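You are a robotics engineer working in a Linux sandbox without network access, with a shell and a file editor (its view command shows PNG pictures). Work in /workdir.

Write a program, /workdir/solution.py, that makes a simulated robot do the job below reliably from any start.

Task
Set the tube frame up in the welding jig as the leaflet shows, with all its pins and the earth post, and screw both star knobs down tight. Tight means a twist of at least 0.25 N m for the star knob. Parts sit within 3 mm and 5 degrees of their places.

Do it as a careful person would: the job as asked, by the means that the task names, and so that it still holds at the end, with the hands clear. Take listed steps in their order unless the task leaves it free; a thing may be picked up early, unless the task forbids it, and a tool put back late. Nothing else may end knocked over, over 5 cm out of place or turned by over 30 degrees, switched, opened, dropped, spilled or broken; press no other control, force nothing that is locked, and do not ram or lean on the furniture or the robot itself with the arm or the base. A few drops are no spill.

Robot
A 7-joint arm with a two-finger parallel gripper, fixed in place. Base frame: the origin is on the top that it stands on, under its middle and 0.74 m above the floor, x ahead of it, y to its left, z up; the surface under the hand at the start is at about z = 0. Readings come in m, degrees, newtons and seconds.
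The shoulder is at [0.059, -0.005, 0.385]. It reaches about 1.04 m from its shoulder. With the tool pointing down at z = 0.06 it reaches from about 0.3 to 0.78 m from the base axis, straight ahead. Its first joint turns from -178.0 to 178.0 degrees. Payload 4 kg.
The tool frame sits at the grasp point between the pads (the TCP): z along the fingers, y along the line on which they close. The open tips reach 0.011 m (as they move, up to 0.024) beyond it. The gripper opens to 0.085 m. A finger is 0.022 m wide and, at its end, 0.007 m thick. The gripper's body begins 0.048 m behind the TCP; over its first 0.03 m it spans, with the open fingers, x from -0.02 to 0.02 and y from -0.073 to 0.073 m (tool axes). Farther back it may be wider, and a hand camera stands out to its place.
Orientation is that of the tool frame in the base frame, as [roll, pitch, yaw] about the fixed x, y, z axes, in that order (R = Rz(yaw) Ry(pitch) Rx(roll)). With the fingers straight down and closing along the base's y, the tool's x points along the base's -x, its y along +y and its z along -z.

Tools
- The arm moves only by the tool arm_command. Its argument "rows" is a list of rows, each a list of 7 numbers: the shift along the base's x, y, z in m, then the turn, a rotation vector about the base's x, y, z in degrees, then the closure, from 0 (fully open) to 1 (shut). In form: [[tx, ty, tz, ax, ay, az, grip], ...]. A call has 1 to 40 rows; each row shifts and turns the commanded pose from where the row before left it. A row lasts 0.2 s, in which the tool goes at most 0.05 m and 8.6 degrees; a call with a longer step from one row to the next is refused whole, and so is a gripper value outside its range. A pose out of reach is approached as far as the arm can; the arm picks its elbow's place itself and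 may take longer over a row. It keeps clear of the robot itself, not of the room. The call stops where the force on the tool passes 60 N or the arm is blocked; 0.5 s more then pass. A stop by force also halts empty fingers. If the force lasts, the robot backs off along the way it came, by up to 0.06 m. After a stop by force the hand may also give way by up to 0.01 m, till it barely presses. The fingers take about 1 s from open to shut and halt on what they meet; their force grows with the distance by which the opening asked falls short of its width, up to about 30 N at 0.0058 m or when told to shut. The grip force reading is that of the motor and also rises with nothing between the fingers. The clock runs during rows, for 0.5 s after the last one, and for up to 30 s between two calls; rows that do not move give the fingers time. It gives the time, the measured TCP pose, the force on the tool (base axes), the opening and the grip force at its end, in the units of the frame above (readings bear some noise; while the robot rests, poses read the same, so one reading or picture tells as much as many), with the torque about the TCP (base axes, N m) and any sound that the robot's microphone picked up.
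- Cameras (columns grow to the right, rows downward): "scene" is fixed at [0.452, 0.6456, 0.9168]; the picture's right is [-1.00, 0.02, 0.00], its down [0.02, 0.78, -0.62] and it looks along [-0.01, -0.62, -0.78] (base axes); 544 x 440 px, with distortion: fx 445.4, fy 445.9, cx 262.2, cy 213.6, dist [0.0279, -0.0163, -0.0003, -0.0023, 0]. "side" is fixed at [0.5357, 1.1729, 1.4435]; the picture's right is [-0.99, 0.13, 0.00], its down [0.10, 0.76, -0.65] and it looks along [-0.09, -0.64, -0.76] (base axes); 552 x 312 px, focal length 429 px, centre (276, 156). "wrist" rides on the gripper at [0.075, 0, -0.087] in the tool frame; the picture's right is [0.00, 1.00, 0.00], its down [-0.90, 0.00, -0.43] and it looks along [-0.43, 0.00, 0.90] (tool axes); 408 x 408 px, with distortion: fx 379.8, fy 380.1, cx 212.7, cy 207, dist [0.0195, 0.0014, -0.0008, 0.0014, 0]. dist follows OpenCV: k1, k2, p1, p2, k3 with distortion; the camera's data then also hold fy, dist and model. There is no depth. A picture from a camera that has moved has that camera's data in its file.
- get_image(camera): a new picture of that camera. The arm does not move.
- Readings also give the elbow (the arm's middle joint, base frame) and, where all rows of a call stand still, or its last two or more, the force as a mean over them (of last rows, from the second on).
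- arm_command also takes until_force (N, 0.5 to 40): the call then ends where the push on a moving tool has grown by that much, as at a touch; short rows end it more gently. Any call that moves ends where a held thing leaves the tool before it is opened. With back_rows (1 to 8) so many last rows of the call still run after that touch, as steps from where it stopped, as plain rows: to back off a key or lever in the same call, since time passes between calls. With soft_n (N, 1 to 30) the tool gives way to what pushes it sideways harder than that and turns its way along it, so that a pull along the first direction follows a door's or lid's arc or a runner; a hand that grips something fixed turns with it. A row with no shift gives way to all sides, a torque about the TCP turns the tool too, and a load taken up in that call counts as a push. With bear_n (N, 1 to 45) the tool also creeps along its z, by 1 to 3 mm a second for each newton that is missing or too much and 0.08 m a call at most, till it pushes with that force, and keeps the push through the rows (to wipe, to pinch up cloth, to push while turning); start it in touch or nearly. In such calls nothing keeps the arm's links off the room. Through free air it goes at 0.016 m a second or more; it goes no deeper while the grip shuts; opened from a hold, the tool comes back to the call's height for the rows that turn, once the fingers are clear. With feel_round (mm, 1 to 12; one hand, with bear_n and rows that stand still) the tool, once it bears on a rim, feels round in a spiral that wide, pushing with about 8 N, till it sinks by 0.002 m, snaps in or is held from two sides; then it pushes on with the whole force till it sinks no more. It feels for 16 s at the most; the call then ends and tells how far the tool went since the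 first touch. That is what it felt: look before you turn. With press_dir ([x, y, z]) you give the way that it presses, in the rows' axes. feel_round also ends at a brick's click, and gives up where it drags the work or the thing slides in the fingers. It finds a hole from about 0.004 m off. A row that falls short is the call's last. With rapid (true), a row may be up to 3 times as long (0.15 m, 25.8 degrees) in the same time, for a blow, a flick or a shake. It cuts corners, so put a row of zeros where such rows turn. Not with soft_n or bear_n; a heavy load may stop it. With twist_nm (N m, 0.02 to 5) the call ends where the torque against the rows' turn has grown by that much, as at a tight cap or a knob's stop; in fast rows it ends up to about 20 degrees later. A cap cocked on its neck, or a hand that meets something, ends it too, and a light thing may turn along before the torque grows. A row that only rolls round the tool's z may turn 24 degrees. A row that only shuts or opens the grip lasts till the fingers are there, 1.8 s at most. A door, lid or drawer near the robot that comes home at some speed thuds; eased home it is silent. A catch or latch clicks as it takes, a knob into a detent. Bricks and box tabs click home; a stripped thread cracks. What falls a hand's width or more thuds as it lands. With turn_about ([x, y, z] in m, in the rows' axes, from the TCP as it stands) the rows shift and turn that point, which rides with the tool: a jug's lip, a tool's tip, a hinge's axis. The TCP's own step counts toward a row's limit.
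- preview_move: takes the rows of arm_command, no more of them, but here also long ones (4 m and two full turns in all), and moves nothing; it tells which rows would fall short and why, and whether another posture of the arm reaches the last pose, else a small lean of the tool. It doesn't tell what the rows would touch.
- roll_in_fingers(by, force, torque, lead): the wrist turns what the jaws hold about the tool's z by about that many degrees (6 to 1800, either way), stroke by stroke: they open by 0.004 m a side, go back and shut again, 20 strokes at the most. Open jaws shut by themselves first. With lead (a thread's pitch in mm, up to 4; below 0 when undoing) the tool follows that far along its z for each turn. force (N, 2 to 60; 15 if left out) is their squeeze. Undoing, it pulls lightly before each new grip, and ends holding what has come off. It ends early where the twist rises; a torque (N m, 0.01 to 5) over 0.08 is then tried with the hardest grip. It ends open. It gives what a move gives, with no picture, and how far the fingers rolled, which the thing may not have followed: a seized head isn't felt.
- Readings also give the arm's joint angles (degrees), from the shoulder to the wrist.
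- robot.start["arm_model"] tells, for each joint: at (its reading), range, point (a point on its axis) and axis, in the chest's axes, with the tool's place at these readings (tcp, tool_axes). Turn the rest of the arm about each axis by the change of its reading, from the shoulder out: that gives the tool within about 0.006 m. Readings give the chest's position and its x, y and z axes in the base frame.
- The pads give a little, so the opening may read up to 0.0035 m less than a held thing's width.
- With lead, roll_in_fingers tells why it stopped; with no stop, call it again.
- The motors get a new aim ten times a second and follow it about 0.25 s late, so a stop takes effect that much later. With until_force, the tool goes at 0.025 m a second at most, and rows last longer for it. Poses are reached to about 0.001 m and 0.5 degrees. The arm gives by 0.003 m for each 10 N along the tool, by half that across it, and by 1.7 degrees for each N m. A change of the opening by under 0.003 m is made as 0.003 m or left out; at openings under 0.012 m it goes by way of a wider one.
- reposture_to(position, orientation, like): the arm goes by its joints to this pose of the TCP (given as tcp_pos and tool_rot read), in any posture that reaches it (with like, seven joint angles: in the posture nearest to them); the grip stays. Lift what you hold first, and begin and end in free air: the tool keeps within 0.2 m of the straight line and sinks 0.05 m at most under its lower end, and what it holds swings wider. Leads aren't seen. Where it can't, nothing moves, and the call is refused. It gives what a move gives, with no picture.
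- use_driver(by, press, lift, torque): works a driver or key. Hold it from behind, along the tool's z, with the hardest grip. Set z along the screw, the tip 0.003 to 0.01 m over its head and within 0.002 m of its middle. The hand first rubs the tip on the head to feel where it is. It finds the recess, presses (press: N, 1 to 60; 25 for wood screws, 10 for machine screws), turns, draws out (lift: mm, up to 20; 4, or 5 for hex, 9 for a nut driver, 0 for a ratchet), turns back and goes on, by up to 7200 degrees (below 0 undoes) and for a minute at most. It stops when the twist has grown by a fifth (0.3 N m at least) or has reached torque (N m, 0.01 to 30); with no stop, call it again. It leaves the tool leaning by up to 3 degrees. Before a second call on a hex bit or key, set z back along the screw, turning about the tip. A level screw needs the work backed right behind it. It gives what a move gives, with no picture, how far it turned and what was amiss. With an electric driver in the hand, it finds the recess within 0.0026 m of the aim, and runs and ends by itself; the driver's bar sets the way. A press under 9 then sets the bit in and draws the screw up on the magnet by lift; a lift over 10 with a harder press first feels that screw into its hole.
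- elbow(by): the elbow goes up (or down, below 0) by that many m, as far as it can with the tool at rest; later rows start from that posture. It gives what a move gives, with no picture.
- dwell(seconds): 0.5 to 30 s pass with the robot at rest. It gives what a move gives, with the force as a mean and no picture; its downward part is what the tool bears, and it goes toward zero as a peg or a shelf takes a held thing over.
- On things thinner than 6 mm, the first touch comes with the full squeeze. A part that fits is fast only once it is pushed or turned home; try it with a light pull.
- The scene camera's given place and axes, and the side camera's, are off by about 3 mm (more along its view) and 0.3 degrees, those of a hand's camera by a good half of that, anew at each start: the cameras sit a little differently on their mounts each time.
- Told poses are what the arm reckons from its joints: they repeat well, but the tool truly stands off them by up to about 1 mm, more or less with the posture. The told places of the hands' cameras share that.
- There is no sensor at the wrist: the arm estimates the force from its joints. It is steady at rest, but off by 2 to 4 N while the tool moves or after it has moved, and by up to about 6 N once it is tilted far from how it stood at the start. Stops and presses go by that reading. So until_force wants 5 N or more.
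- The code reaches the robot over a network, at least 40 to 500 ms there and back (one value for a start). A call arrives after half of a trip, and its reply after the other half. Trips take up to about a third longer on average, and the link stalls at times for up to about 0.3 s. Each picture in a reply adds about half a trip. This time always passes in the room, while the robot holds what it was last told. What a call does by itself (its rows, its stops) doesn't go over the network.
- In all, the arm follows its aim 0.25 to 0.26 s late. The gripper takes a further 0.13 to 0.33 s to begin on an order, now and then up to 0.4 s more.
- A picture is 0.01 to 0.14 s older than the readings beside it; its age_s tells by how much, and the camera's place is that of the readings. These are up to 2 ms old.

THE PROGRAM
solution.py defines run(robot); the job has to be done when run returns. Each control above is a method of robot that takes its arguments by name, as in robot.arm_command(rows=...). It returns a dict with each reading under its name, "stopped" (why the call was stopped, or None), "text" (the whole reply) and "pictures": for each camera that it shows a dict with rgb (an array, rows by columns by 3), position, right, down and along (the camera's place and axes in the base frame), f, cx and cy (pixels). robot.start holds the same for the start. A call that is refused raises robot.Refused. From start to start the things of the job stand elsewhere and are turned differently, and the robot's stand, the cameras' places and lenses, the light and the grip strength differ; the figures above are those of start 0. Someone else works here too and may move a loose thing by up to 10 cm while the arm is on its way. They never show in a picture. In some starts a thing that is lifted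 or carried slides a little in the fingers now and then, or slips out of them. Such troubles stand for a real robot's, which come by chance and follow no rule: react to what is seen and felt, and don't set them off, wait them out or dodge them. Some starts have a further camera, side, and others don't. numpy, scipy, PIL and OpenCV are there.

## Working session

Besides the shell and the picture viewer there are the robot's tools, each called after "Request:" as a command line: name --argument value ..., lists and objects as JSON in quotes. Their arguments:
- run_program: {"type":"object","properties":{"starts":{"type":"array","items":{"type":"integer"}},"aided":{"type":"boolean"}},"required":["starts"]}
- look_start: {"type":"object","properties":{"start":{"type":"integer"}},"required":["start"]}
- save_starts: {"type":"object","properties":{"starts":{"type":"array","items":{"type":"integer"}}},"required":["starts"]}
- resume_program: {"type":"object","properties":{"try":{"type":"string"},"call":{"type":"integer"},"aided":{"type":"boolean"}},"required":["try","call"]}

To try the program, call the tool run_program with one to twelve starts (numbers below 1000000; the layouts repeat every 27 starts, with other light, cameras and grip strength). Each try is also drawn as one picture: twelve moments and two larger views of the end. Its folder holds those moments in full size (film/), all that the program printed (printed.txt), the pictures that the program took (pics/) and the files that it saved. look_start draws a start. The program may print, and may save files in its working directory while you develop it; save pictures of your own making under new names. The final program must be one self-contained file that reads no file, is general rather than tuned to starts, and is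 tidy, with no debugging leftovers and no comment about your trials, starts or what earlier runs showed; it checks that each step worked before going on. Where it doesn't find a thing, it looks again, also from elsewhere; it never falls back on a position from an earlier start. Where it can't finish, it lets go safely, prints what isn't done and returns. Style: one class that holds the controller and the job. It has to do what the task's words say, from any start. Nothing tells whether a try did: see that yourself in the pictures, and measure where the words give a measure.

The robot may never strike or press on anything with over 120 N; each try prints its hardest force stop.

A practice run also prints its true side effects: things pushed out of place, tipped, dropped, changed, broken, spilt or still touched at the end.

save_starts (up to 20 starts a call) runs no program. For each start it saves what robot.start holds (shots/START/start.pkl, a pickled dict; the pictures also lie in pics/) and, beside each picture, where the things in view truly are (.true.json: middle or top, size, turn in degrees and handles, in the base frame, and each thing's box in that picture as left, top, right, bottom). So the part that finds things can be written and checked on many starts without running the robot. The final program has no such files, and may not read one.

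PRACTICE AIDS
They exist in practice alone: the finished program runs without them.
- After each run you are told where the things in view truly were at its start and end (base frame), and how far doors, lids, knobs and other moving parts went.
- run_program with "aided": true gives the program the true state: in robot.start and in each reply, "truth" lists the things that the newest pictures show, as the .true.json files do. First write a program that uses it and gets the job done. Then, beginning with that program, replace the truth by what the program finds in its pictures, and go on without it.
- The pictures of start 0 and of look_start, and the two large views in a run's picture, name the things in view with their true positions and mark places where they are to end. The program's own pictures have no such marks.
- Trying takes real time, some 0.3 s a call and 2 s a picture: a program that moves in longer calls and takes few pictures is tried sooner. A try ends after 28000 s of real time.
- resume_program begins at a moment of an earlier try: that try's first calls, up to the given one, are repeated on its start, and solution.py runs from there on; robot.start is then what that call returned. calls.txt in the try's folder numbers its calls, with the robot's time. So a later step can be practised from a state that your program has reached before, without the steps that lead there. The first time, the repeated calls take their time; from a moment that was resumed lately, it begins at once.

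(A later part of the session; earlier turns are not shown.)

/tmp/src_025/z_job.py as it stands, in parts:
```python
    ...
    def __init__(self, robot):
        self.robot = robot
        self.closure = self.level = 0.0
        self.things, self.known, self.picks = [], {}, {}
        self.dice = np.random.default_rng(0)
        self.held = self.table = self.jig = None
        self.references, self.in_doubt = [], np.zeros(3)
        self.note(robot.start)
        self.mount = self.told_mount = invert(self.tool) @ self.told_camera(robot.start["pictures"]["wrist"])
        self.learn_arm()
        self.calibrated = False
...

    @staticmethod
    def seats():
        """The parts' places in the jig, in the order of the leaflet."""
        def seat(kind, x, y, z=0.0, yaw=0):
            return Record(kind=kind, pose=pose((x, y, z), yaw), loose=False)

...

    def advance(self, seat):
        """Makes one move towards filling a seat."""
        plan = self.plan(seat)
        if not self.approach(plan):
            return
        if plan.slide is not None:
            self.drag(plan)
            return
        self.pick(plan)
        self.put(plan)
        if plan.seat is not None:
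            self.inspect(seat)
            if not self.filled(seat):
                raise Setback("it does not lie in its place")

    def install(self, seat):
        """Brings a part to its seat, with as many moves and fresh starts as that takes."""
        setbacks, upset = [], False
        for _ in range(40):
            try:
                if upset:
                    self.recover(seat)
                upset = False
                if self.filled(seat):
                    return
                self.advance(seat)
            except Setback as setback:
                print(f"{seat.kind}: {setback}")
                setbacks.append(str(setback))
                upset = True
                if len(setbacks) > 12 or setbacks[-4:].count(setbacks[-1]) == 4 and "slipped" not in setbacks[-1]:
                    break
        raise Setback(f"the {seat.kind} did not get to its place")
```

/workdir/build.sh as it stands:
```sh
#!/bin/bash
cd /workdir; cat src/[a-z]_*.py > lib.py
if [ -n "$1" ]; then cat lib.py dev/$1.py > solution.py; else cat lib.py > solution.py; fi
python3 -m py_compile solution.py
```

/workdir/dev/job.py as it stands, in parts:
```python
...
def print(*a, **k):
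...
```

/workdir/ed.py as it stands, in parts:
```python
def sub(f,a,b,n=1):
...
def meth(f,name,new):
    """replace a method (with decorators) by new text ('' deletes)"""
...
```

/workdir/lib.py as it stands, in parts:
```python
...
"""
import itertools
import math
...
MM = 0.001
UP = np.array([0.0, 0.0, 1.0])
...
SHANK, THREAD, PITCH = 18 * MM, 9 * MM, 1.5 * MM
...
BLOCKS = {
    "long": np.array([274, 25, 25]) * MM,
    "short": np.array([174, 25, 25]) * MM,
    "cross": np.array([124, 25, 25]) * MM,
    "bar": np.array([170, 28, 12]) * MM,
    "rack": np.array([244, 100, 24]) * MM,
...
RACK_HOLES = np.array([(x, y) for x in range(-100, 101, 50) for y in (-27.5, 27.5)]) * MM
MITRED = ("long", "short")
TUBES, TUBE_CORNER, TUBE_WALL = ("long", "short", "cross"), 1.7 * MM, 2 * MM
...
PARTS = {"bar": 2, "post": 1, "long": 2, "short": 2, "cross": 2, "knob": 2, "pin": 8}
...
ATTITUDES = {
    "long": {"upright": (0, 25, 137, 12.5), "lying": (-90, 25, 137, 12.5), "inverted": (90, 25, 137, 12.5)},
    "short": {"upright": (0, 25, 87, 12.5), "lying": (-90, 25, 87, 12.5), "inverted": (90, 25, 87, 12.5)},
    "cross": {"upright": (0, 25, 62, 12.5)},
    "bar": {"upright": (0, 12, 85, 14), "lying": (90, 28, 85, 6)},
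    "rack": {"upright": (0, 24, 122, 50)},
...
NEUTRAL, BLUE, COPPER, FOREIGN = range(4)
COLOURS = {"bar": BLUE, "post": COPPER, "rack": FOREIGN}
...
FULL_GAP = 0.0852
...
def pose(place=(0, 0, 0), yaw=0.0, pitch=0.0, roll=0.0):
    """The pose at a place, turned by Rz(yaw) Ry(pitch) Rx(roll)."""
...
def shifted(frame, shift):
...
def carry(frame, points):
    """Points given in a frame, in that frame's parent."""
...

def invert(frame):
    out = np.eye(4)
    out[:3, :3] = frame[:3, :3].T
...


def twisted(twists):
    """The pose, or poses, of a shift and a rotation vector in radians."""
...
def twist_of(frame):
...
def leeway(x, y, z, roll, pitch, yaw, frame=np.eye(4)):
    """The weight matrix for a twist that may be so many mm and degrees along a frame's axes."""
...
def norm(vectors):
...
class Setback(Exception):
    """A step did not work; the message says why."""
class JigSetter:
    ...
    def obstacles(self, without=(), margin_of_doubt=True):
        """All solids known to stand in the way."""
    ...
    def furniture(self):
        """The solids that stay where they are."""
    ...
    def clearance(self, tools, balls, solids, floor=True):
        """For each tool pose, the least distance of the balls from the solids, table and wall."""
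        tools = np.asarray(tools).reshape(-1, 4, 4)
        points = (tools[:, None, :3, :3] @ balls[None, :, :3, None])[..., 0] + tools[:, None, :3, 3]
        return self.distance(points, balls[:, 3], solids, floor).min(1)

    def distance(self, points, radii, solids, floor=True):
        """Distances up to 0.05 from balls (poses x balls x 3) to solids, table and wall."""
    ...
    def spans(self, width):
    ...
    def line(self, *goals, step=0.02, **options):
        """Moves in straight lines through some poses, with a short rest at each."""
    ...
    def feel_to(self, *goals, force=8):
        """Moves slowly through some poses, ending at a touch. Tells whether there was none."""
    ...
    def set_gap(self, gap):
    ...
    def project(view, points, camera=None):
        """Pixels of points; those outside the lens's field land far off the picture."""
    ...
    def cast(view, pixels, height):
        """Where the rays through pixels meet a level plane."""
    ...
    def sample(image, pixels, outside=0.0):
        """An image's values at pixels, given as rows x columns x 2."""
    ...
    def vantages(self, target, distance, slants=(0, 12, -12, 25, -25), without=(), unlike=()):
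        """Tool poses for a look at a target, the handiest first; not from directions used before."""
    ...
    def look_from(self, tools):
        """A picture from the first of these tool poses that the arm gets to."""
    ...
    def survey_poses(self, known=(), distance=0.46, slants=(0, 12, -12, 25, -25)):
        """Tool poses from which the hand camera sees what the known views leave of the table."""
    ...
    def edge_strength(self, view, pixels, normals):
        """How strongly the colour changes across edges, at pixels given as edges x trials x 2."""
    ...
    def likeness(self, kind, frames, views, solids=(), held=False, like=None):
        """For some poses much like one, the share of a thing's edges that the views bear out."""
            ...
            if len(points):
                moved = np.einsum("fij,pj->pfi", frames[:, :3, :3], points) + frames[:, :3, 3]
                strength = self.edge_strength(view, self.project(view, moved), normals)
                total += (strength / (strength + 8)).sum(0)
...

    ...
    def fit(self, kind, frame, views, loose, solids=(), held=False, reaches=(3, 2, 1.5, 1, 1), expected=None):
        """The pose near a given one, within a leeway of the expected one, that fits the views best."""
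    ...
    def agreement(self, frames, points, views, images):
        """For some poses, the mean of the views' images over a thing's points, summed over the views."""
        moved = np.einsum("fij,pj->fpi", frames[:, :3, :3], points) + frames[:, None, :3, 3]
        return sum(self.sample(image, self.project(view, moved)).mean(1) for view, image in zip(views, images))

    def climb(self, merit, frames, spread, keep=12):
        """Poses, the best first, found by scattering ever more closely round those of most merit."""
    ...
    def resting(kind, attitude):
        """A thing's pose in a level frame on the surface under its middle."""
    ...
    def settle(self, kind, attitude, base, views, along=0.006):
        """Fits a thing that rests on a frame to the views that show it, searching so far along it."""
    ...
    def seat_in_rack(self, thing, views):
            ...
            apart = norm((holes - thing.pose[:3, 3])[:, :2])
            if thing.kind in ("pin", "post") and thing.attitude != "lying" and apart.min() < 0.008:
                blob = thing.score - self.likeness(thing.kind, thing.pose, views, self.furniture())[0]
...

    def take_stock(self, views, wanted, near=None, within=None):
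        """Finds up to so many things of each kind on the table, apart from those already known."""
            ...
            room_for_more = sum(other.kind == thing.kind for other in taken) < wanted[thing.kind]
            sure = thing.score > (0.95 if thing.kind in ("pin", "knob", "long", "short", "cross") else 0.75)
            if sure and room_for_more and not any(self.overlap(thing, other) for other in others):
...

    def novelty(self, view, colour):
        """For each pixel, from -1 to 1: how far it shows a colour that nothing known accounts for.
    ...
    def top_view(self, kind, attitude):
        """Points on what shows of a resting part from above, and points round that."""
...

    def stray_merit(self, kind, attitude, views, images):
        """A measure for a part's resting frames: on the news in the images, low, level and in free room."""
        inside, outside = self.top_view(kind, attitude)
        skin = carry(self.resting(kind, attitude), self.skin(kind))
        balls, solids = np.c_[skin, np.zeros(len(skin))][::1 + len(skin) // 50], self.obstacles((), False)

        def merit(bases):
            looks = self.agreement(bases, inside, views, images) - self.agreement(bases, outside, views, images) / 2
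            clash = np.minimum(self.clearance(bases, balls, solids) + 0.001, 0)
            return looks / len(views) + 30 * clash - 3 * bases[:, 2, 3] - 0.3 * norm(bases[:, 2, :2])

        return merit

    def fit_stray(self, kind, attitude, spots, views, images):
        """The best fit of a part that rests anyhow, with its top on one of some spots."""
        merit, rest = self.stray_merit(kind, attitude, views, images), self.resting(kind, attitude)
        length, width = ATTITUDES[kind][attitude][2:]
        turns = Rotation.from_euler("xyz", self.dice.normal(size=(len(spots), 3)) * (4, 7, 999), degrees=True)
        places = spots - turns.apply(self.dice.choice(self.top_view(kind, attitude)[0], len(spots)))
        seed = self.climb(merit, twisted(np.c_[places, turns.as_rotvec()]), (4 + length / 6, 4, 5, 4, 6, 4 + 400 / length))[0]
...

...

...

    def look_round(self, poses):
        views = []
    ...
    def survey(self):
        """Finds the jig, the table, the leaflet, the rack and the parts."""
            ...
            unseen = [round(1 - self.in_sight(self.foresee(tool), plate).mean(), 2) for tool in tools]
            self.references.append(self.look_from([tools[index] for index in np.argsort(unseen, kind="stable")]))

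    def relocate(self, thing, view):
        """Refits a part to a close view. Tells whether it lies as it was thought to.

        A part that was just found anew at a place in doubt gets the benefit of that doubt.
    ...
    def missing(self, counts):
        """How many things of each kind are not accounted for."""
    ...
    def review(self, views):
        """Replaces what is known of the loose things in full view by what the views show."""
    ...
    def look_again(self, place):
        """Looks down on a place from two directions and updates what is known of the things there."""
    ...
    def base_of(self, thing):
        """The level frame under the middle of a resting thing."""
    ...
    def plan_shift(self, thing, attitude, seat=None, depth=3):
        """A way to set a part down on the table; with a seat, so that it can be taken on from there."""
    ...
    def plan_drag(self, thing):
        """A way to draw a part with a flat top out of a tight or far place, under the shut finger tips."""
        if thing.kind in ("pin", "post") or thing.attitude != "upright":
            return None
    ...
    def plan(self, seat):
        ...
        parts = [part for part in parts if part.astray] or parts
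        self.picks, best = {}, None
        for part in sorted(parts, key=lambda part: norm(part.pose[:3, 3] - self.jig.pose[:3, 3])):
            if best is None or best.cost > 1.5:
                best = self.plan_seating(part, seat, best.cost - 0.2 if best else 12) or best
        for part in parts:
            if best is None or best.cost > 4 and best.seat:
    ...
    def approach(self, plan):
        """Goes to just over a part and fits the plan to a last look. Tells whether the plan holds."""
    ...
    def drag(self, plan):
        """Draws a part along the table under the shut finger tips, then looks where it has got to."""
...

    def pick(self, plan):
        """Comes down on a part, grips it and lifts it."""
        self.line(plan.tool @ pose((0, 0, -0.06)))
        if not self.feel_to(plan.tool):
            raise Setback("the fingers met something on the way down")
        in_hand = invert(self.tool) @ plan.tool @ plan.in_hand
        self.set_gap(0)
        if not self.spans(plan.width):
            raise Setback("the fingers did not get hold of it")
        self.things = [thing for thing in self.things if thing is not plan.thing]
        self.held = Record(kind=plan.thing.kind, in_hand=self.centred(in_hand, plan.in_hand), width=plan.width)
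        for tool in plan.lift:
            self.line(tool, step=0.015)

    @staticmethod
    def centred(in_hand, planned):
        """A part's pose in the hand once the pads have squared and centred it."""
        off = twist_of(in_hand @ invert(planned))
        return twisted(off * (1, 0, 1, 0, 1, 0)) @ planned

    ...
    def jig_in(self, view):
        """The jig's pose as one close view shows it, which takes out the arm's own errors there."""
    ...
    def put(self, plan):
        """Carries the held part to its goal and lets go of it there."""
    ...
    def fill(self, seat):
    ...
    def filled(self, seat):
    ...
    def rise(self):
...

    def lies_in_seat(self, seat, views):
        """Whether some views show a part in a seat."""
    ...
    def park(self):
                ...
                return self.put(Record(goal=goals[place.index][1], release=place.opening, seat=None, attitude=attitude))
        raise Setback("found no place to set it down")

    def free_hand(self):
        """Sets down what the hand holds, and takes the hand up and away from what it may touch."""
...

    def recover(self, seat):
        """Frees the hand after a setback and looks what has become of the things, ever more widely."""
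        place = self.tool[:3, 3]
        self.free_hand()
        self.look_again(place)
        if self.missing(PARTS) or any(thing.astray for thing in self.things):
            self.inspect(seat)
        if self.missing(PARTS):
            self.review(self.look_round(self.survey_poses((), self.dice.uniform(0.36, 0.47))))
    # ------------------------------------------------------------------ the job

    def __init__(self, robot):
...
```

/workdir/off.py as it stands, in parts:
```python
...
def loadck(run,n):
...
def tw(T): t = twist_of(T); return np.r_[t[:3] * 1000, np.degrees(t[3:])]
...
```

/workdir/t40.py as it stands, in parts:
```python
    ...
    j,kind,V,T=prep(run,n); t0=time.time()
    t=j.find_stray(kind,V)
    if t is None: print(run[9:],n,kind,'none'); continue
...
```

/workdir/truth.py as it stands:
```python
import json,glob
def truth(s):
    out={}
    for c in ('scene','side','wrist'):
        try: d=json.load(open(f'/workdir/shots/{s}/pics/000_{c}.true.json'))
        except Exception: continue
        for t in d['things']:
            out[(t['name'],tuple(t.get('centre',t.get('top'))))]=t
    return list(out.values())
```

```bash
cd /workdir && cat ed.py t35.py t42.py; grep -h SURVEY runs/025_*/log.txt | python3 -c "
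import sys,collections,numpy as np
d=collections.defaultdict(list)
for l in sys.stdin:
    for k,a,p,s in eval(l[7:]): d[k,a].append(s)
for k,v in d.items(): print(k,len(v),np.percentile(v,[0,5,25,50,100]).round(2))"
```

```text
def sub(f,a,b,n=1):
    f='/workdir/src/'+f+'.py' if '/' not in f else f
    s=open(f).read(); assert a in s,(f,a); open(f,'w').write(s.replace(a,b) if n==0 else s.replace(a,b,n))
def meth(f,name,new):
    """replace a method (with decorators) by new text ('' deletes)"""
    import re
    f='/workdir/src/'+f+'.py'; s=open(f).read()
    m=re.search(r'(    @staticmethod\n)?    def %s\(.*?(?=\n    (?:def |@|# ----)|\Z)'%name,s,re.S); assert m,name
    s=s[:m.start()]+(new.strip('\n')+'\n' if new else '')+s[m.end()+(0 if new else 1):]; open(f,'w').write(s)
from off import *
import sys
def loaddrop(run,n):
    j,seats=loadck(run,0); kind,R,V,things,T=pickle.load(open(f'/workdir/runs/{run}/drop{n}.pkl','rb')); j.things=things; j.jig=things[0]
    return j,kind,R,V,T
def alldrops(pat='023'):
    return [(f.split('/')[1],int(f[-5])) for f in sorted(glob.glob(f'runs/{pat}*/drop*.pkl'))]
if __name__=='__main__':
    ims=[]
    for a in sys.argv[1:]:
        s,n=a.split(':'); j,kind,R,V,T=loaddrop('023_start'+s,int(n))
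        for r,v in zip(R,V):
            ims.append(cv2.resize(v.rgb[...,::-1].astype(np.uint8),(340,340)))
            d=np.abs(np.log(cv2.GaussianBlur(v.rgb,(0,0),0.8)+12)-np.log(cv2.GaussianBlur(r.rgb,(0,0),0.8)+12))
            ims.append(cv2.resize((d[...,::-1]*400).clip(0,255).astype(np.uint8),(340,340)))
            print(a,kind,tw(invert(r.camera)@v.camera))
    cv2.imwrite('v/a.png',np.vstack([np.hstack(ims[i:i+4]) for i in range(0,len(ims),4)]))
from off import *
import sys,re
# re-verify all seats in the station views at some checkpoints
rows=[]
for r in sorted(glob.glob('runs/025_*'))[int(sys.argv[1])::2]:
    for ck in (10,12,14,16,19):
        try: j,seats=loadck(r[5:],ck)
        except Exception: continue
        V=j.references; jig=j.jig_in(V[0]); allt=j.things
        for t in [t for t in allt if t.seat]:
            j.things=[o for o in allt if o is not t]; seated=jig@t.seat.pose
            s=j.settle(t.kind,'upright',seated,V,0.024 if t.kind in BLOCKS else 0.006); o=tw(invert(seated)@s.pose)
            rows.append((t.kind,ck,s.score,abs(o[0]),abs(o[1]),abs(o[5]),r[9:],[x is t.seat for x in seats].index(True)))
        j.things=allt
pickle.dump(rows,open(f'/tmp/rv{sys.argv[1]}.pkl','wb'))
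('leaflet', 'u') 12 [0.73 0.74 0.77 0.8  0.84]
('rack', 'u') 12 [1.69 1.7  1.74 1.77 1.78]
('bar', 'u') 24 [1.54 1.55 1.6  1.62 1.7 ]
('knob', 'u') 24 [1.32 1.35 1.43 1.54 1.63]
('short', 'u') 24 [1.4  1.42 1.51 1.54 1.64]
('cross', 'u') 24 [1.4  1.45 1.49 1.54 1.63]
('pin', 'u') 93 [1.05 1.3  1.39 1.43 1.57]
('long', 'u') 24 [1.28 1.36 1.45 1.47 1.55]
('post', 'u') 12 [0.87 0.95 1.2  1.25 1.51]
('pin', 'l') 3 [1.11 1.13 1.19 1.27 1.34]
```

```bash
cd /workdir && ./build.sh && export OMP_NUM_THREADS=1 && (python3 t40.py 0 > /tmp/o0 & python3 t40.py 1 > /tmp/o1; wait) ; cat /tmp/o0 /tmp/o1 | sort -k3,3 > /tmp/base40; cat /tmp/base40
```

```text
10 3 bar u s1.09 e0.73 z59 tilt 10 | [0 0 0] 170 4s
14 4 bar u s1.13 e0.77 z45 tilt 0 | [ 0  0 -1] 0 3s
15 4 bar u s1.19 e0.79 z48 tilt 0 | [-1  0  2] 180 3s
18 4 bar u s1.13 e0.76 z46 tilt 0 | [1 0 0] 180 3s
19 2 bar l s1.04 e0.69 z54 tilt 90 | [0 0 0] 90 3s
20 2 bar u s1.16 e0.77 z47 tilt 0 | [0 0 1] 0 4s
21 4 bar u s1.15 e0.75 z46 tilt 0 | [1 0 0] 0 4s
3 2 bar u s1.16 e0.76 z46 tilt 0 | [0 0 0] 180 3s
15 2 cross u s0.87 e0.54 z56 tilt 0 | [-1  1  0] 45 4s
18 3 cross u s1.07 e0.72 z54 tilt 1 | [1 0 1] 180 5s
3 3 cross u s0.94 e0.67 z55 tilt 13 | [-2 -1 -3] 61 2s
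4 2 cross u s1.03 e0.69 z54 tilt 3 | [1 1 1] 0 5s
8 2 cross u s1.14 e0.77 z57 tilt 1 | [1 0 4] 180 2s
22 2 knob l s0.68 e0.35 z16 tilt 87 | None None 26s
8 4 knob u s0.47 e0.33 z16 tilt 2 | None None 15s
10 2 long u s1.02 e0.73 z52 tilt 0 | [ 1  0 -1] 0 6s
19 4 long u s0.98 e0.70 z53 tilt 1 | [0 0 0] 0 7s
4 3 long u s1.00 e0.71 z52 tilt 0 | [ 0  0 -1] 0 7s
10 1 pin i s0.87 e0.63 z60 tilt 177 | [0 0 0] 180 9s
14 0 pin u s0.97 e0.59 z58 tilt 0 | [ 0 -1 -2] 0 5s
14 1 pin i s0.87 e0.50 z58 tilt 179 | [ 0  0 -2] 180 5s
15 0 pin l s0.84 e0.48 z13 tilt 89 | [0 0 1] 90 13s
15 1 pin i s0.77 e0.42 z20 tilt 179 | [-7  5  8] 90 12s
18 0 pin l s0.59 e0.41 z13 tilt 90 | [ 0 -1  1] 90 7s
18 1 pin u s0.93 e0.53 z59 tilt 1 | [ 0 -1 -1] 0 12s
19 0 pin l s0.90 e0.53 z53 tilt 88 | [1 0 1] 90 9s
19 1 pin u s0.77 e0.53 z12 tilt 8 | [ -3  -1 -48] 0 7s
2 0 pin l s0.83 e0.42 z12 tilt 90 | [0 0 0] 90 13s
20 0 pin u s0.95 e0.57 z61 tilt 2 | [0 0 1] 0 5s
20 1 pin l s0.86 e0.53 z52 tilt 91 | [0 0 0] 90 15s
21 0 pin u s0.98 e0.59 z60 tilt 0 | [ 0 -1  0] 0 6s
21 1 pin l s0.94 e0.56 z52 tilt 89 | [0 0 0] 90 5s
22 0 pin u s0.96 e0.58 z60 tilt 2 | [ 1 -1  0] 0 10s
3 0 pin u s0.95 e0.56 z61 tilt 1 | [0 0 1] 0 5s
3 1 pin u s0.92 e0.52 z60 tilt 1 | [0 0 0] 0 10s
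4 0 pin u s0.87 e0.51 z57 tilt 1 | [-2  0 -3] 0 14s
4 1 pin l s0.81 e0.49 z53 tilt 90 | [ 1 -1  1] 91 15s
8 0 pin l s0.81 e0.47 z54 tilt 81 | [-1  0  3] 80 6s
8 1 pin u s0.93 e0.53 z62 tilt 1 | [0 0 2] 0 9s
10 4 post u s0.66 e0.46 z31 tilt 0 | None None 14s
18 2 post l s0.53 e0.35 z17 tilt 105 | None None 11s
2 4 post l s0.65 e0.45 z18 tilt 89 | None None 14s
20 4 post i s0.66 e0.31 z31 tilt 178 | None None 6s
22 4 post l s0.84 e0.40 z12 tilt 92 | None None 21s
14 2 short l s0.90 e0.66 z51 tilt 89 | [ 0  0 -2] 90 7s
15 3 short i s0.85 e0.69 z55 tilt 87 | [ 20 -14   2] 90 11s
2 2 short u s0.92 e0.68 z53 tilt 1 | [1 0 0] 0 15s
21 2 short u s0.93 e0.75 z13 tilt 2 | [0 1 0] 180 18s
3 4 short i s0.57 e0.36 z54 tilt 92 | [-2  6 -2] 45 7s
4 4 short u s0.96 e0.69 z52 tilt 1 | [ 0  1 -1] 0 20s
```

```bash
cd /workdir && cat > /tmp/e1.py <<'EOF'
import sys; sys.path.insert(0,'/workdir')
from ed import *
meth('f_find','stray_merit','''
    def stray_merit(self, kind, attitude, views, images):
        """A measure for a part's resting frames: on the news in the images, level, and borne by something.

        A shank may stand in a hole.
        """
        inside, outside = self.top_view(kind, attitude)
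        skin = self.skin(kind)[::1 + len(self.skin(kind)) // 50]
        bulk = (skin[:, 2] >= SHANK) | (kind not in SHANKED or attitude != "upright")
        skin, solids = carry(self.resting(kind, attitude), skin), self.obstacles((), False)

        def merit(bases):
            looks = self.agreement(bases, inside, views, images) - self.agreement(bases, outside, views, images) / 2
            room = self.distance(placed(bases, skin), np.zeros(len(skin)), solids)
            amiss = 30 * (-0.001 - room[:, bulk].min(1)).clip(0) + 15 * (room.min(1) - 0.002).clip(0)
            return looks / len(views) - amiss - 0.3 * norm(bases[:, 2, :2])

        return merit
''')
meth('f_find','fit_stray','''
    def fit_stray(self, kind, attitude, spots, merit, views):
        """The best fit of a part that rests anyhow, with its top on one of some spots."""
        rest, (length, width) = self.resting(kind, attitude), ATTITUDES[kind][attitude][2:]
        turns = Rotation.from_euler("xyz", self.dice.normal(size=(len(spots), 3)) * (4, 7, 999), degrees=True)
        places = spots - turns.apply(self.dice.choice(self.top_view(kind, attitude)[0], len(spots)))
        seed = self.climb(merit, twisted(np.c_[places, turns.as_rotvec()]), (4 + length / 6, 4, 5, 4, 6, 4 + 400 / length))[0]
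        turns = (0,) if length == width else (0, 180) if kind in BLOCKS else range(0, 180, 15)
        fits = [self.settle(kind, attitude, seed @ pose(yaw=turn), views, 0.006 + length * MM / 12) for turn in turns]
        fits, solids = sorted(fits, key=lambda thing: -thing.score)[:3], self.furniture()
        for thing in fits:
            spin = invert(rest) @ invert(self.base_of(thing)) @ thing.pose

            def both(bases):
                return 0.3 * merit(bases) + self.likeness(kind, bases @ rest @ spin, views, solids, like=thing.pose)

            for size in (1, 0.4):
                base = self.climb(both, self.base_of(thing)[None], np.array([3, 2, 3, 7, 100 / length + 1, 100 / length]) * size)[0]
                thing.pose = self.fit(kind, base @ rest, views, leeway(2, 2, 1, 2, 2, 4, invert(rest)), solids)
            thing.score = 0.3 * merit(self.base_of(thing)[None])[0] + self.likeness(kind, thing.pose, views)[0]
            thing.astray = True
        return max(fits, key=lambda thing: thing.score)
''')
meth('f_find','find_stray','''
    def find_stray(self, kind, views, close=()):
        """The likeliest part of a kind that has come to lie anywhere in some views, or None.

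        Close views add their edges to the fit.
        """
        images, found = [self.novelty(view, COLOURS.get(kind, NEUTRAL)) for view in views], []
        news = [np.argwhere(cv2.erode(image, np.ones((5, 5))) > 0)[:, ::-1] for image in images]
        spots = [self.cast(view, self.dice.choice(pixels, 100), self.level + height)
                 for view, pixels in zip(views, news) if len(pixels) for height in np.arange(0.012, 0.14, 0.004)]
        spots = np.reshape(spots, (-1, 3))
        if len(spots):
            votes = sum(self.sample(image, self.project(view, spots)[None])[0] for view, image in zip(views, images))
            spots = spots[votes > 0.5]
        while len(spots) > 20 and len(found) < 3:
            fits = [self.fit_stray(kind, attitude, self.dice.choice(spots, 2500), self.stray_merit(kind, attitude, views, images),
                                   [*views, *close]) for attitude in ATTITUDES[kind]]
            found.append(max(fits, key=lambda thing: thing.score))
            spots = spots[self.distance(spots[None], np.zeros(len(spots)), self.solids(kind, found[-1].pose), False)[0] > 0.012]
        return max(found, key=lambda thing: thing.score, default=None)
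''')
sub('a_head','''def invert(frame):''','''def placed(frames, points):
    """The same points in each of several frames, as frames x points x 3."""
    return np.asarray(points) @ frames[:, :3, :3].transpose(0, 2, 1) + frames[:, None, :3, 3]


def invert(frame):''')
sub('a_head','MITRED = ("long", "short")','MITRED, SHANKED = ("long", "short"), ("pin", "post")')
sub('b_body','''        tools = np.asarray(tools).reshape(-1, 4, 4)
        points = (tools[:, None, :3, :3] @ balls[None, :, :3, None])[..., 0] + tools[:, None, :3, 3]
''','''        points = placed(np.reshape(tools, (-1, 4, 4)), balls[:, :3])
''')
sub('e_fit','''                moved = np.einsum("fij,pj->pfi", frames[:, :3, :3], points) + frames[:, :3, 3]
                strength = self.edge_strength(view, self.project(view, moved), normals)''','''                strength = self.edge_strength(view, self.project(view, placed(frames, points).swapaxes(0, 1)), normals)''')
sub('e_fit','''        moved = np.einsum("fij,pj->fpi", frames[:, :3, :3], points) + frames[:, None, :3, 3]
''','''        moved = placed(frames, points)
''')
sub('f_find','thing.kind in ("pin", "post") and','thing.kind in SHANKED and')
sub('g_plan','thing.kind in ("pin", "post") or','thing.kind in SHANKED or')
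EOF
python3 /tmp/e1.py; ./build.sh && export OMP_NUM_THREADS=1 && (python3 t40.py 0 > /tmp/o0 & python3 t40.py 1 > /tmp/o1; wait) ; cat /tmp/o0 /tmp/o1 | sort -k3,3
```

```text
10 3 bar u s1.14 e0.73 z59 tilt 10 | [0 0 0] 170 7s
14 4 bar u s1.16 e0.77 z45 tilt 0 | [ 0  0 -1] 0 7s
15 4 bar u s1.23 e0.79 z48 tilt 0 | [-1  0  2] 180 7s
18 4 bar u s1.16 e0.76 z46 tilt 0 | [1 0 0] 180 7s
19 2 bar l s1.07 e0.69 z54 tilt 90 | [0 0 0] 90 3s
20 2 bar u s1.19 e0.77 z47 tilt 0 | [0 0 1] 0 7s
21 4 bar u s1.18 e0.75 z46 tilt 0 | [1 0 0] 0 7s
3 2 bar u s1.20 e0.76 z46 tilt 0 | [0 0 0] 180 7s
15 2 cross u s0.91 e0.54 z56 tilt 0 | [-1  1  0] 45 4s
18 3 cross u s1.10 e0.72 z54 tilt 1 | [1 0 1] 180 4s
3 3 cross u s1.03 e0.74 z58 tilt 27 | [0 0 0] 61 3s
4 2 cross u s1.06 e0.69 z54 tilt 3 | [1 1 1] 0 4s
8 2 cross u s1.17 e0.77 z57 tilt 1 | [1 0 4] 180 3s
22 2 knob l s0.63 e0.35 z16 tilt 87 | None None 21s
8 4 knob u s0.48 e0.34 z18 tilt 0 | None None 11s
10 2 long u s1.06 e0.73 z52 tilt 0 | [ 1  0 -1] 0 12s
19 4 long u s1.01 e0.70 z53 tilt 1 | [0 0 0] 0 13s
4 3 long u s1.03 e0.71 z52 tilt 0 | [ 0  0 -1] 0 12s
10 1 pin i s0.88 e0.63 z60 tilt 176 | [0 0 0] 180 10s
14 0 pin u s0.99 e0.59 z58 tilt 0 | [ 0 -1 -2] 0 11s
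14 1 pin i s0.90 e0.51 z58 tilt 180 | [ 0  0 -2] 180 10s
15 0 pin l s0.79 e0.48 z13 tilt 89 | [-1  0  1] 90 10s
15 1 pin u s0.76 e0.46 z3 tilt 2 | [-9  6 -9] 90 9s
18 0 pin u s0.62 e0.40 z3 tilt 3 | [ 5 -7 -9] 90 10s
18 1 pin u s0.95 e0.52 z59 tilt 1 | [ 0 -1 -1] 0 12s
19 0 pin l s0.94 e0.53 z53 tilt 89 | [1 0 1] 90 12s
19 1 pin u s0.80 e0.48 z44 tilt 2 | [ -1   0 -16] 0 11s
2 0 pin u s0.86 e0.47 z4 tilt 12 | [-4 -2 -8] 90 11s
20 0 pin u s1.00 e0.58 z61 tilt 1 | [0 0 1] 0 11s
20 1 pin l s0.90 e0.53 z52 tilt 91 | [0 0 0] 90 11s
21 0 pin u s1.01 e0.59 z60 tilt 0 | [ 0 -1  0] 0 11s
21 1 pin l s0.97 e0.56 z52 tilt 89 | [0 0 0] 90 11s
22 0 pin u s0.99 e0.58 z59 tilt 2 | [ 1 -1 -1] 0 11s
3 0 pin u s0.98 e0.56 z61 tilt 1 | [0 0 1] 0 11s
3 1 pin u s0.95 e0.52 z59 tilt 1 | [ 0  0 -1] 0 10s
4 0 pin u s0.90 e0.51 z57 tilt 1 | [-2  0 -3] 0 11s
4 1 pin l s0.85 e0.49 z53 tilt 90 | [ 1 -1  1] 91 11s
8 0 pin l s0.85 e0.47 z54 tilt 81 | [-1  0  3] 80 11s
8 1 pin u s0.96 e0.53 z62 tilt 0 | [0 0 2] 0 11s
10 4 post u s0.61 e0.28 z14 tilt 9 | None None 11s
18 2 post l s0.52 e0.35 z16 tilt 104 | None None 10s
2 4 post l s0.66 e0.44 z19 tilt 89 | None None 10s
20 4 post u s0.81 e0.57 z72 tilt 0 | None None 10s
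22 4 post l s0.84 e0.40 z12 tilt 92 | None None 14s
14 2 short l s0.94 e0.66 z51 tilt 89 | [ 0  0 -2] 90 13s
15 3 short l s0.86 e0.66 z54 tilt 88 | [0 0 1] 90 11s
2 2 short u s0.95 e0.68 z53 tilt 1 | [1 0 0] 0 12s
21 2 short u s0.93 e0.75 z13 tilt 3 | [0 1 0] 180 12s
3 4 short i s0.61 e0.36 z54 tilt 88 | [-2  6 -2] 45 14s
4 4 short u s1.00 e0.69 z52 tilt 1 | [ 0  1 -1] 0 13s
```

```bash
cd /workdir && cat > /tmp/e2.py <<'EOF'
import sys; sys.path.insert(0,'/workdir')
from ed import *
meth('f_find','stray_merit','''
    def stray_merit(self, kind, attitude, views, images):
        """A measure for a part's resting frames: on the news in the images, level, and borne by something."""
        inside, outside = self.top_view(kind, attitude)
        skin = carry(self.resting(kind, attitude), self.skin(kind))
        skin, solids = skin[::1 + len(skin) // 50], self.obstacles((), False)

        def merit(bases):
            looks = self.agreement(bases, inside, views, images) - self.agreement(bases, outside, views, images) / 2
            room = self.distance(placed(bases, skin), np.zeros(len(skin)), solids)
            on_jig = placed(invert(self.jig.pose) @ bases, skin)
            in_hole = (norm((on_jig[..., :2] + 0.025) % 0.05 - 0.025) < 0.01) & (on_jig[..., 2] > -SHANK - 0.002)
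            room = np.where(in_hole & (room < 0) & (on_jig[..., 2] < 0), 0.005, room).min(1)
            amiss = np.maximum(30 * (-0.001 - room), 15 * (room - 0.002)).clip(0)
            return looks / len(views) - amiss - 0.3 * norm(bases[:, 2, :2])

        return merit
''')
sub('f_find','''    def look_round(self, poses):''','''    def close_in(self, kind, views):
        """A part that has come to lie anywhere in some views, fitted to two close looks as well; or None."""
        rough, close = self.find_stray(kind, views), []
        if rough is None or rough.score < 0.4:
            return None
        middle, distance = carry(self.base_of(rough), UP * 0.012), 0.21 + ATTITUDES[kind]["upright"][2] * MM
        self.things.append(rough)
        for _ in range(2):
            close += self.look_round([self.vantages(middle, distance, (22, 12, 32), [rough], close)])
        self.forget(rough)
        return self.find_stray(kind, views, close)

    def forget(self, *things):
        self.things = [thing for thing in self.things if not any(thing is other for other in things)]

    def revisit(self, stations):
        """New views from where some earlier ones were taken."""
        views = []
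        for station in stations:
            for view in self.look_round([[station.tool]]):
                view.before = station
                views.append(view)
        return views

    def search(self, place, jig_views):
        """Looks for the missing parts: on the jig, from the survey's stations round a place, then from new ones."""
        stations = sorted(self.stations, key=lambda view: norm(self.cast(view, view.centre, self.level)[0] - place))
        guesses = []
        for views in filter(None, itertools.chain([jig_views], (self.revisit([station]) for station in stations))):
            self.things += self.take_stock(views, self.missing(PARTS))
            for kind in self.missing(PARTS):
                while kind in self.missing(PARTS) and (guess := self.close_in(kind, views)):
                    if guess.score < 0.65:
                        guesses.append(guess)
                        break
                    self.things.append(guess)
            if not self.missing(PARTS):
                return
        self.review(self.look_round(self.survey_poses((), self.dice.uniform(0.36, 0.47))))
        for guess in sorted(guesses, key=lambda thing: -thing.score):
            if guess.kind in self.missing(PARTS):
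                self.things.append(guess)

    def look_round(self, poses):''')
sub('f_find','''            self.references.append(self.look_from([tools[index] for index in np.argsort(unseen, kind="stable")]))
''','''            self.references.append(self.look_from([tools[index] for index in np.argsort(unseen, kind="stable")]))
        self.stations = views
        for view in self.stations + self.references:
            view.things = list(self.things)
''')
sub('f_find','''            sure = thing.score > (0.95 if thing.kind in ("pin", "knob", "long", "short", "cross") else 0.75)''','''            sure = thing.score > (1.15 if thing.kind in BLOCKS else 0.75 if thing.kind == "post" else 0.95)''')
meth('h_handle','pick','''
    def pick(self, plan):
        """Comes down on a part, grips it and lifts it."""
        self.line(plan.tool @ pose((0, 0, -0.06)))
        if not self.feel_to(plan.tool):
            raise Setback("the fingers met something on the way down")
        in_hand = self.centred(invert(self.tool) @ plan.tool @ plan.in_hand, plan.in_hand)
        self.set_gap(0)
        askew = 0.002 <= self.gap - plan.width < 0.012
        if not (askew or self.spans(plan.width)):
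            raise Setback("the fingers did not get hold of it")
        self.forget(plan.thing)
        self.held = Record(kind=plan.thing.kind, in_hand=in_hand, width=self.gap if askew else plan.width)
        for tool in plan.lift:
            self.line(tool, step=0.015)
        if askew:
            self.held.in_hand = pose(roll=15) @ in_hand
            raise Setback("it sits askew between the fingers")
''')
meth('h_handle','lies_in_seat','''
    def check_seat(self, seat, views, felt):
        """Notes the part that some views show in a seat or beside it. One that was felt home needs less proof."""
        seated, block = self.jig_in(views[0]) @ seat.pose, seat.kind in BLOCKS
        seen = self.settle(seat.kind, "upright", seated, views, 0.024 if block and not felt else 0.006)
        rival = None if felt else self.rival(seen, views)
        if seen.score < (0.33 if felt else 0.45) or rival and rival.score > seen.score + 0.03:
            return
        along, across, *_, turn = np.abs(twist_of(invert(seated) @ seen.pose))
        slack = 0.0025 if block else 0.0015
        if along < slack + 0.001 * (seat.kind == "short") and across < slack and (turn < math.radians(3) or not block):
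            self.fill(seat)
        elif block and seen.score > 0.5:
            seen.astray = True
            self.things.append(seen)

    def all_in_order(self):
        return not self.missing(PARTS) and not any(thing.astray for thing in self.things)
''')
meth('h_handle','inspect','''
    def inspect(self, seat, felt):
        """Looks whether a seat is filled and, after a setback there, whether the top layer still lies right."""
        self.set_gap(FULL_GAP)
        views = self.revisit(self.references)
        if not views:
            raise Setback("found no place to look from")
        if seat.kind in self.missing(PARTS) and seat.kind != "knob":
            self.check_seat(seat, views, felt)
        if seat.setbacks and self.all_in_order():
            seated = [thing for thing in self.things if thing.seat]
            for thing in seated:
                on_top = all(other.seat.pose[2, 3] <= thing.seat.pose[2, 3] for other in seated)
                if on_top and thing.kind in BLOCKS and thing.seat is not seat:
                    self.forget(thing)
                    self.check_seat(thing.seat, views, False)
        if self.all_in_order() and len(views) == len(self.references):
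            self.references = views
            for view in views:
                view.before, view.things = None, list(self.things)
        return views

    def set_down(self):
        """Lowers the held part where it is till it touches, and lets go of it."""
        self.feel_to(shifted(self.aim, UP * (self.level - self.aim[2, 3])))
        self.held = None
        self.set_gap(self.gap + 0.008)
        self.rise()
''')
sub('h_handle','''        raise Setback("found no place to set it down")''','''        return self.set_down()''')
meth('h_handle','recover','''
    def recover(self, seat):
        """Frees the hand after a setback and looks what has become of the things, ever more widely."""
        place = self.tool[:3, 3]
        self.free_hand()
        self.forget(*[thing for thing in self.things if thing.astray])
        self.look_again(place)
        views = self.inspect(seat, False)
        if self.missing(PARTS):
            self.search(place, views)
''')
sub('g_plan','''        self.picks, best = {}, None
''','''        self.picks, best = {}, None
        for stray in [thing for thing in self.things if thing.astray and thing.kind != seat.kind]:
            if best := self.plan_shift(stray, stray.attitude):
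                return best
''')
s=open('/workdir/src/z_job.py').read()
s=s[:s.index('    def advance')]+'''    def advance(self, seat):
        """Makes one move towards filling a seat."""
        plan = self.plan(seat)
        if not self.approach(plan):
            return
        if plan.slide is not None:
            self.drag(plan)
            return
        self.pick(plan)
        self.put(plan)
        if plan.seat is not None:
            self.inspect(seat, True)
            if not self.filled(seat):
                raise Setback("it does not lie in its place")

    def work(self):
        """Fills the seats in their order, with as many moves and fresh starts as that takes."""
        upset = False
        while seat := next((seat for seat in self.seats if not self.filled(seat)), None):
            last = [setback for setback in seat.setbacks[-5:] if "slipped" not in setback]
            seat.moves += 1
            if seat.moves > 50 or len(last) == 5 and len(set(last)) == 1:
                raise Setback(f"the {seat.kind} did not get to its place")
            try:
                if upset or self.missing(PARTS) and seat.moves == 1:
                    self.recover(seat)
                else:
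                    self.advance(seat)
                upset = False
            except Setback as setback:
                print(f"{seat.kind}: {setback}")
                seat.setbacks.append(str(setback))
                upset = True

    def run(self):
        """Does the job, leaves the hand empty and clear, and tells what is not done."""
        try:
            self.survey()
            self.work()
        except Setback as setback:
            print(f"Giving up: {setback}.")
        for step in (self.free_hand, self.set_down):
            if self.held or step == self.free_hand:
                with contextlib.suppress(Setback):
                    step()
        undone = [f"{seat.kind} at {np.round(seat.pose[:2, 3] / MM)} mm {'is not tight' if seat.loose else 'is not in place'}"
                  for seat in self.seats if seat.loose or not self.filled(seat)]
        print("Not done: " + "; ".join(undone) if undone else "The frame is set up and clamped.")
'''
s=s.replace('loose=False)','loose=False, moves=0, setbacks=[])').replace('def seats():','def leaflet_order():').replace('self.references, self.in_doubt = [], np.zeros(3)','self.stations, self.references, self.in_doubt = [], [], np.zeros(3)\n        self.seats = self.leaflet_order()')
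open('/workdir/src/z_job.py','w').write(s)
sub('a_head','import itertools','import contextlib\nimport itertools')
EOF
python3 /tmp/e2.py; ./build.sh
cat > t43.py <<'EOF'
from off import *
import sys
# rival margins of seated blocks in station views
for r in sorted(glob.glob('runs/025_*'))[int(sys.argv[1])::2]:
    for ck in (10,12,14):
        try: j,seats=loadck(r[5:],ck)
        except Exception: continue
        V=j.references; jig=j.jig_in(V[0]); allt=j.things; out=[]
        for t in [t for t in allt if t.seat and t.kind in MITRED]:
            j.things=[o for o in allt if o is not t]; seated=jig@t.seat.pose
            s=j.settle(t.kind,'upright',seated,V,0.024); o=tw(invert(seated)@s.pose); rv=j.rival(s,V)
            out.append('%s %.2f %+.2f (%.1f %.1f)'%(t.kind[0],s.score,rv.score-s.score,o[0],o[1]))
        print(r[9:],ck,' | '.join(out)); j.things=allt
EOF
export OMP_NUM_THREADS=1; (python3 t43.py 0 > /tmp/o0 & python3 t43.py 1 > /tmp/o1; wait) ; cat /tmp/o0 /tmp/o1
```

```text
start0 10 l 0.67 -0.19 (1.8 1.0) | l 0.65 -0.17 (0.1 0.6)
start0 12 l 0.59 +0.17 (-1.5 0.8) | l 0.76 +0.02 (0.5 1.3) | s 0.64 +0.14 (-1.0 0.8) | s 0.75 +0.00 (1.0 1.0)
start0 14 l 0.61 +0.15 (2.1 0.9) | l 0.74 +0.03 (-0.2 1.0) | s 0.64 +0.10 (-1.3 1.0) | s 0.76 +0.00 (0.9 0.8)
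start11 10 l 0.66 -0.24 (-0.3 0.8) | l 0.63 -0.16 (0.5 0.4)
start11 12 l 0.65 +0.05 (-1.5 0.5) | l 0.69 +0.02 (1.4 1.5) | s 0.73 -0.01 (-0.1 1.0) | s 0.63 +0.08 (-1.0 0.3)
start11 14 l 0.61 +0.08 (-0.2 0.9) | l 0.70 +0.00 (1.1 0.8) | s 0.73 -0.03 (-0.4 0.9) | s 0.60 +0.09 (0.4 1.6)
start20 10 l 0.74 -0.28 (-0.7 0.3) | l 0.65 -0.15 (-0.3 1.2)
start20 12 l 0.73 +0.04 (1.1 0.2) | l 0.72 +0.07 (0.7 1.9) | s 0.67 +0.08 (0.0 -0.2) | s 0.64 +0.10 (1.2 0.1)
start20 14 l 0.74 +0.04 (1.2 0.4) | l 0.71 +0.06 (0.7 1.7) | s 0.74 +0.02 (-0.6 0.4) | s 0.67 +0.07 (1.9 -0.2)
start25 10 l 0.70 -0.26 (-0.6 0.3) | l 0.66 -0.18 (0.6 1.3)
start25 12 l 0.73 -0.01 (1.5 0.3) | l 0.70 +0.05 (0.7 1.0) | s 0.78 -0.03 (-0.6 1.2) | s 0.65 +0.12 (-1.4 -0.1)
start25 14 l 0.65 +0.09 (-2.0 0.2) | l 0.68 +0.07 (0.6 1.2) | s 0.79 -0.05 (-0.5 1.1) | s 0.61 +0.12 (-1.4 0.1)
start3 10 l 0.66 -0.20 (-0.4 0.8) | l 0.64 -0.17 (0.5 0.9)
start3 12 l 0.71 +0.07 (1.1 0.7) | l 0.68 +0.10 (-0.7 0.7) | s 0.69 +0.06 (-1.1 -0.2) | s 0.56 +0.17 (0.7 0.6)
start3 14 l 0.70 +0.05 (1.1 0.6) | l 0.70 +0.07 (-1.0 0.6) | s 0.70 +0.03 (-2.4 -1.1) | s 0.64 +0.09 (2.5 -0.1)
start7 10 l 0.71 -0.26 (1.1 1.1) | l 0.68 -0.18 (0.7 0.7)
start7 12 l 0.65 +0.10 (-1.2 0.4) | l 0.72 +0.03 (0.7 0.9) | s 0.66 +0.10 (-1.4 0.9) | s 0.68 +0.06 (-0.5 -0.1)
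start7 14 l 0.67 +0.08 (0.5 1.0) | l 0.75 -0.00 (0.8 1.4) | s 0.68 +0.09 (-0.3 1.3) | s 0.69 +0.05 (0.6 1.0)
start10 10 l 0.68 -0.25 (-0.8 0.5) | l 0.64 -0.15 (-0.1 0.7)
start10 12 l 0.64 +0.06 (-2.1 -0.1) | l 0.66 +0.04 (0.1 2.0) | s 0.62 +0.08 (1.1 0.3) | s 0.61 +0.09 (-1.8 -0.2)
start10 14 l 0.65 +0.01 (-1.9 0.1) | l 0.65 +0.05 (-0.1 2.2) | s 0.64 +0.08 (0.8 0.2) | s 0.61 +0.14 (-2.9 0.4)
start14 10 l 0.65 -0.18 (-0.0 1.1) | l 0.65 -0.18 (1.0 0.7)
start14 12 l 0.69 +0.06 (1.5 0.6) | l 0.71 +0.07 (2.0 1.0) | s 0.71 +0.06 (-2.0 -1.1) | s 0.64 +0.10 (2.4 -0.8)
start14 14 l 0.68 +0.07 (-0.8 1.5) | l 0.71 +0.05 (2.2 0.7) | s 0.73 +0.05 (-1.5 -0.7) | s 0.61 +0.12 (1.1 -0.0)
start22 10 l 0.45 +0.13 (-0.2 0.5) | l 0.63 -0.13 (1.0 0.9)
start26 10 l 0.68 -0.21 (0.2 0.6) | l 0.64 -0.10 (-1.6 1.1)
start26 12 l 0.73 +0.02 (2.4 -0.0) | l 0.68 +0.09 (-1.0 1.6) | s 0.69 +0.07 (1.2 0.7) | s 0.72 +0.04 (1.7 -1.2)
start26 14 l 0.70 +0.04 (-1.5 0.5) | l 0.64 +0.10 (-0.5 1.6) | s 0.68 +0.05 (0.8 0.8) | s 0.69 +0.05 (-2.0 -1.5)
start4 10 l 0.68 -0.24 (0.3 0.4) | l 0.64 -0.12 (1.0 1.0)
start4 12 l 0.70 +0.04 (2.2 0.5) | l 0.74 -0.00 (0.7 1.6) | s 0.73 +0.02 (0.0 1.0) | s 0.66 +0.05 (0.8 1.1)
start4 14 l 0.66 +0.06 (-1.0 0.1) | l 0.72 +0.01 (0.5 1.7) | s 0.73 +0.02 (0.2 1.0) | s 0.65 +0.04 (3.1 -0.2)
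start8 10 l 0.65 -0.20 (1.6 0.6) | l 0.64 -0.19 (0.3 0.9)
start8 12 l 0.63 +0.14 (2.1 0.8) | l 0.67 +0.08 (-0.1 1.2) | s 0.75 +0.03 (-1.2 0.1) | s 0.67 +0.12 (0.3 -0.1)
start8 14 l 0.60 +0.12 (2.1 1.0) | l 0.67 +0.07 (1.7 0.4) | s 0.61 +0.13 (-1.7 -0.0) | s 0.65 +0.08 (0.3 -0.1)
```

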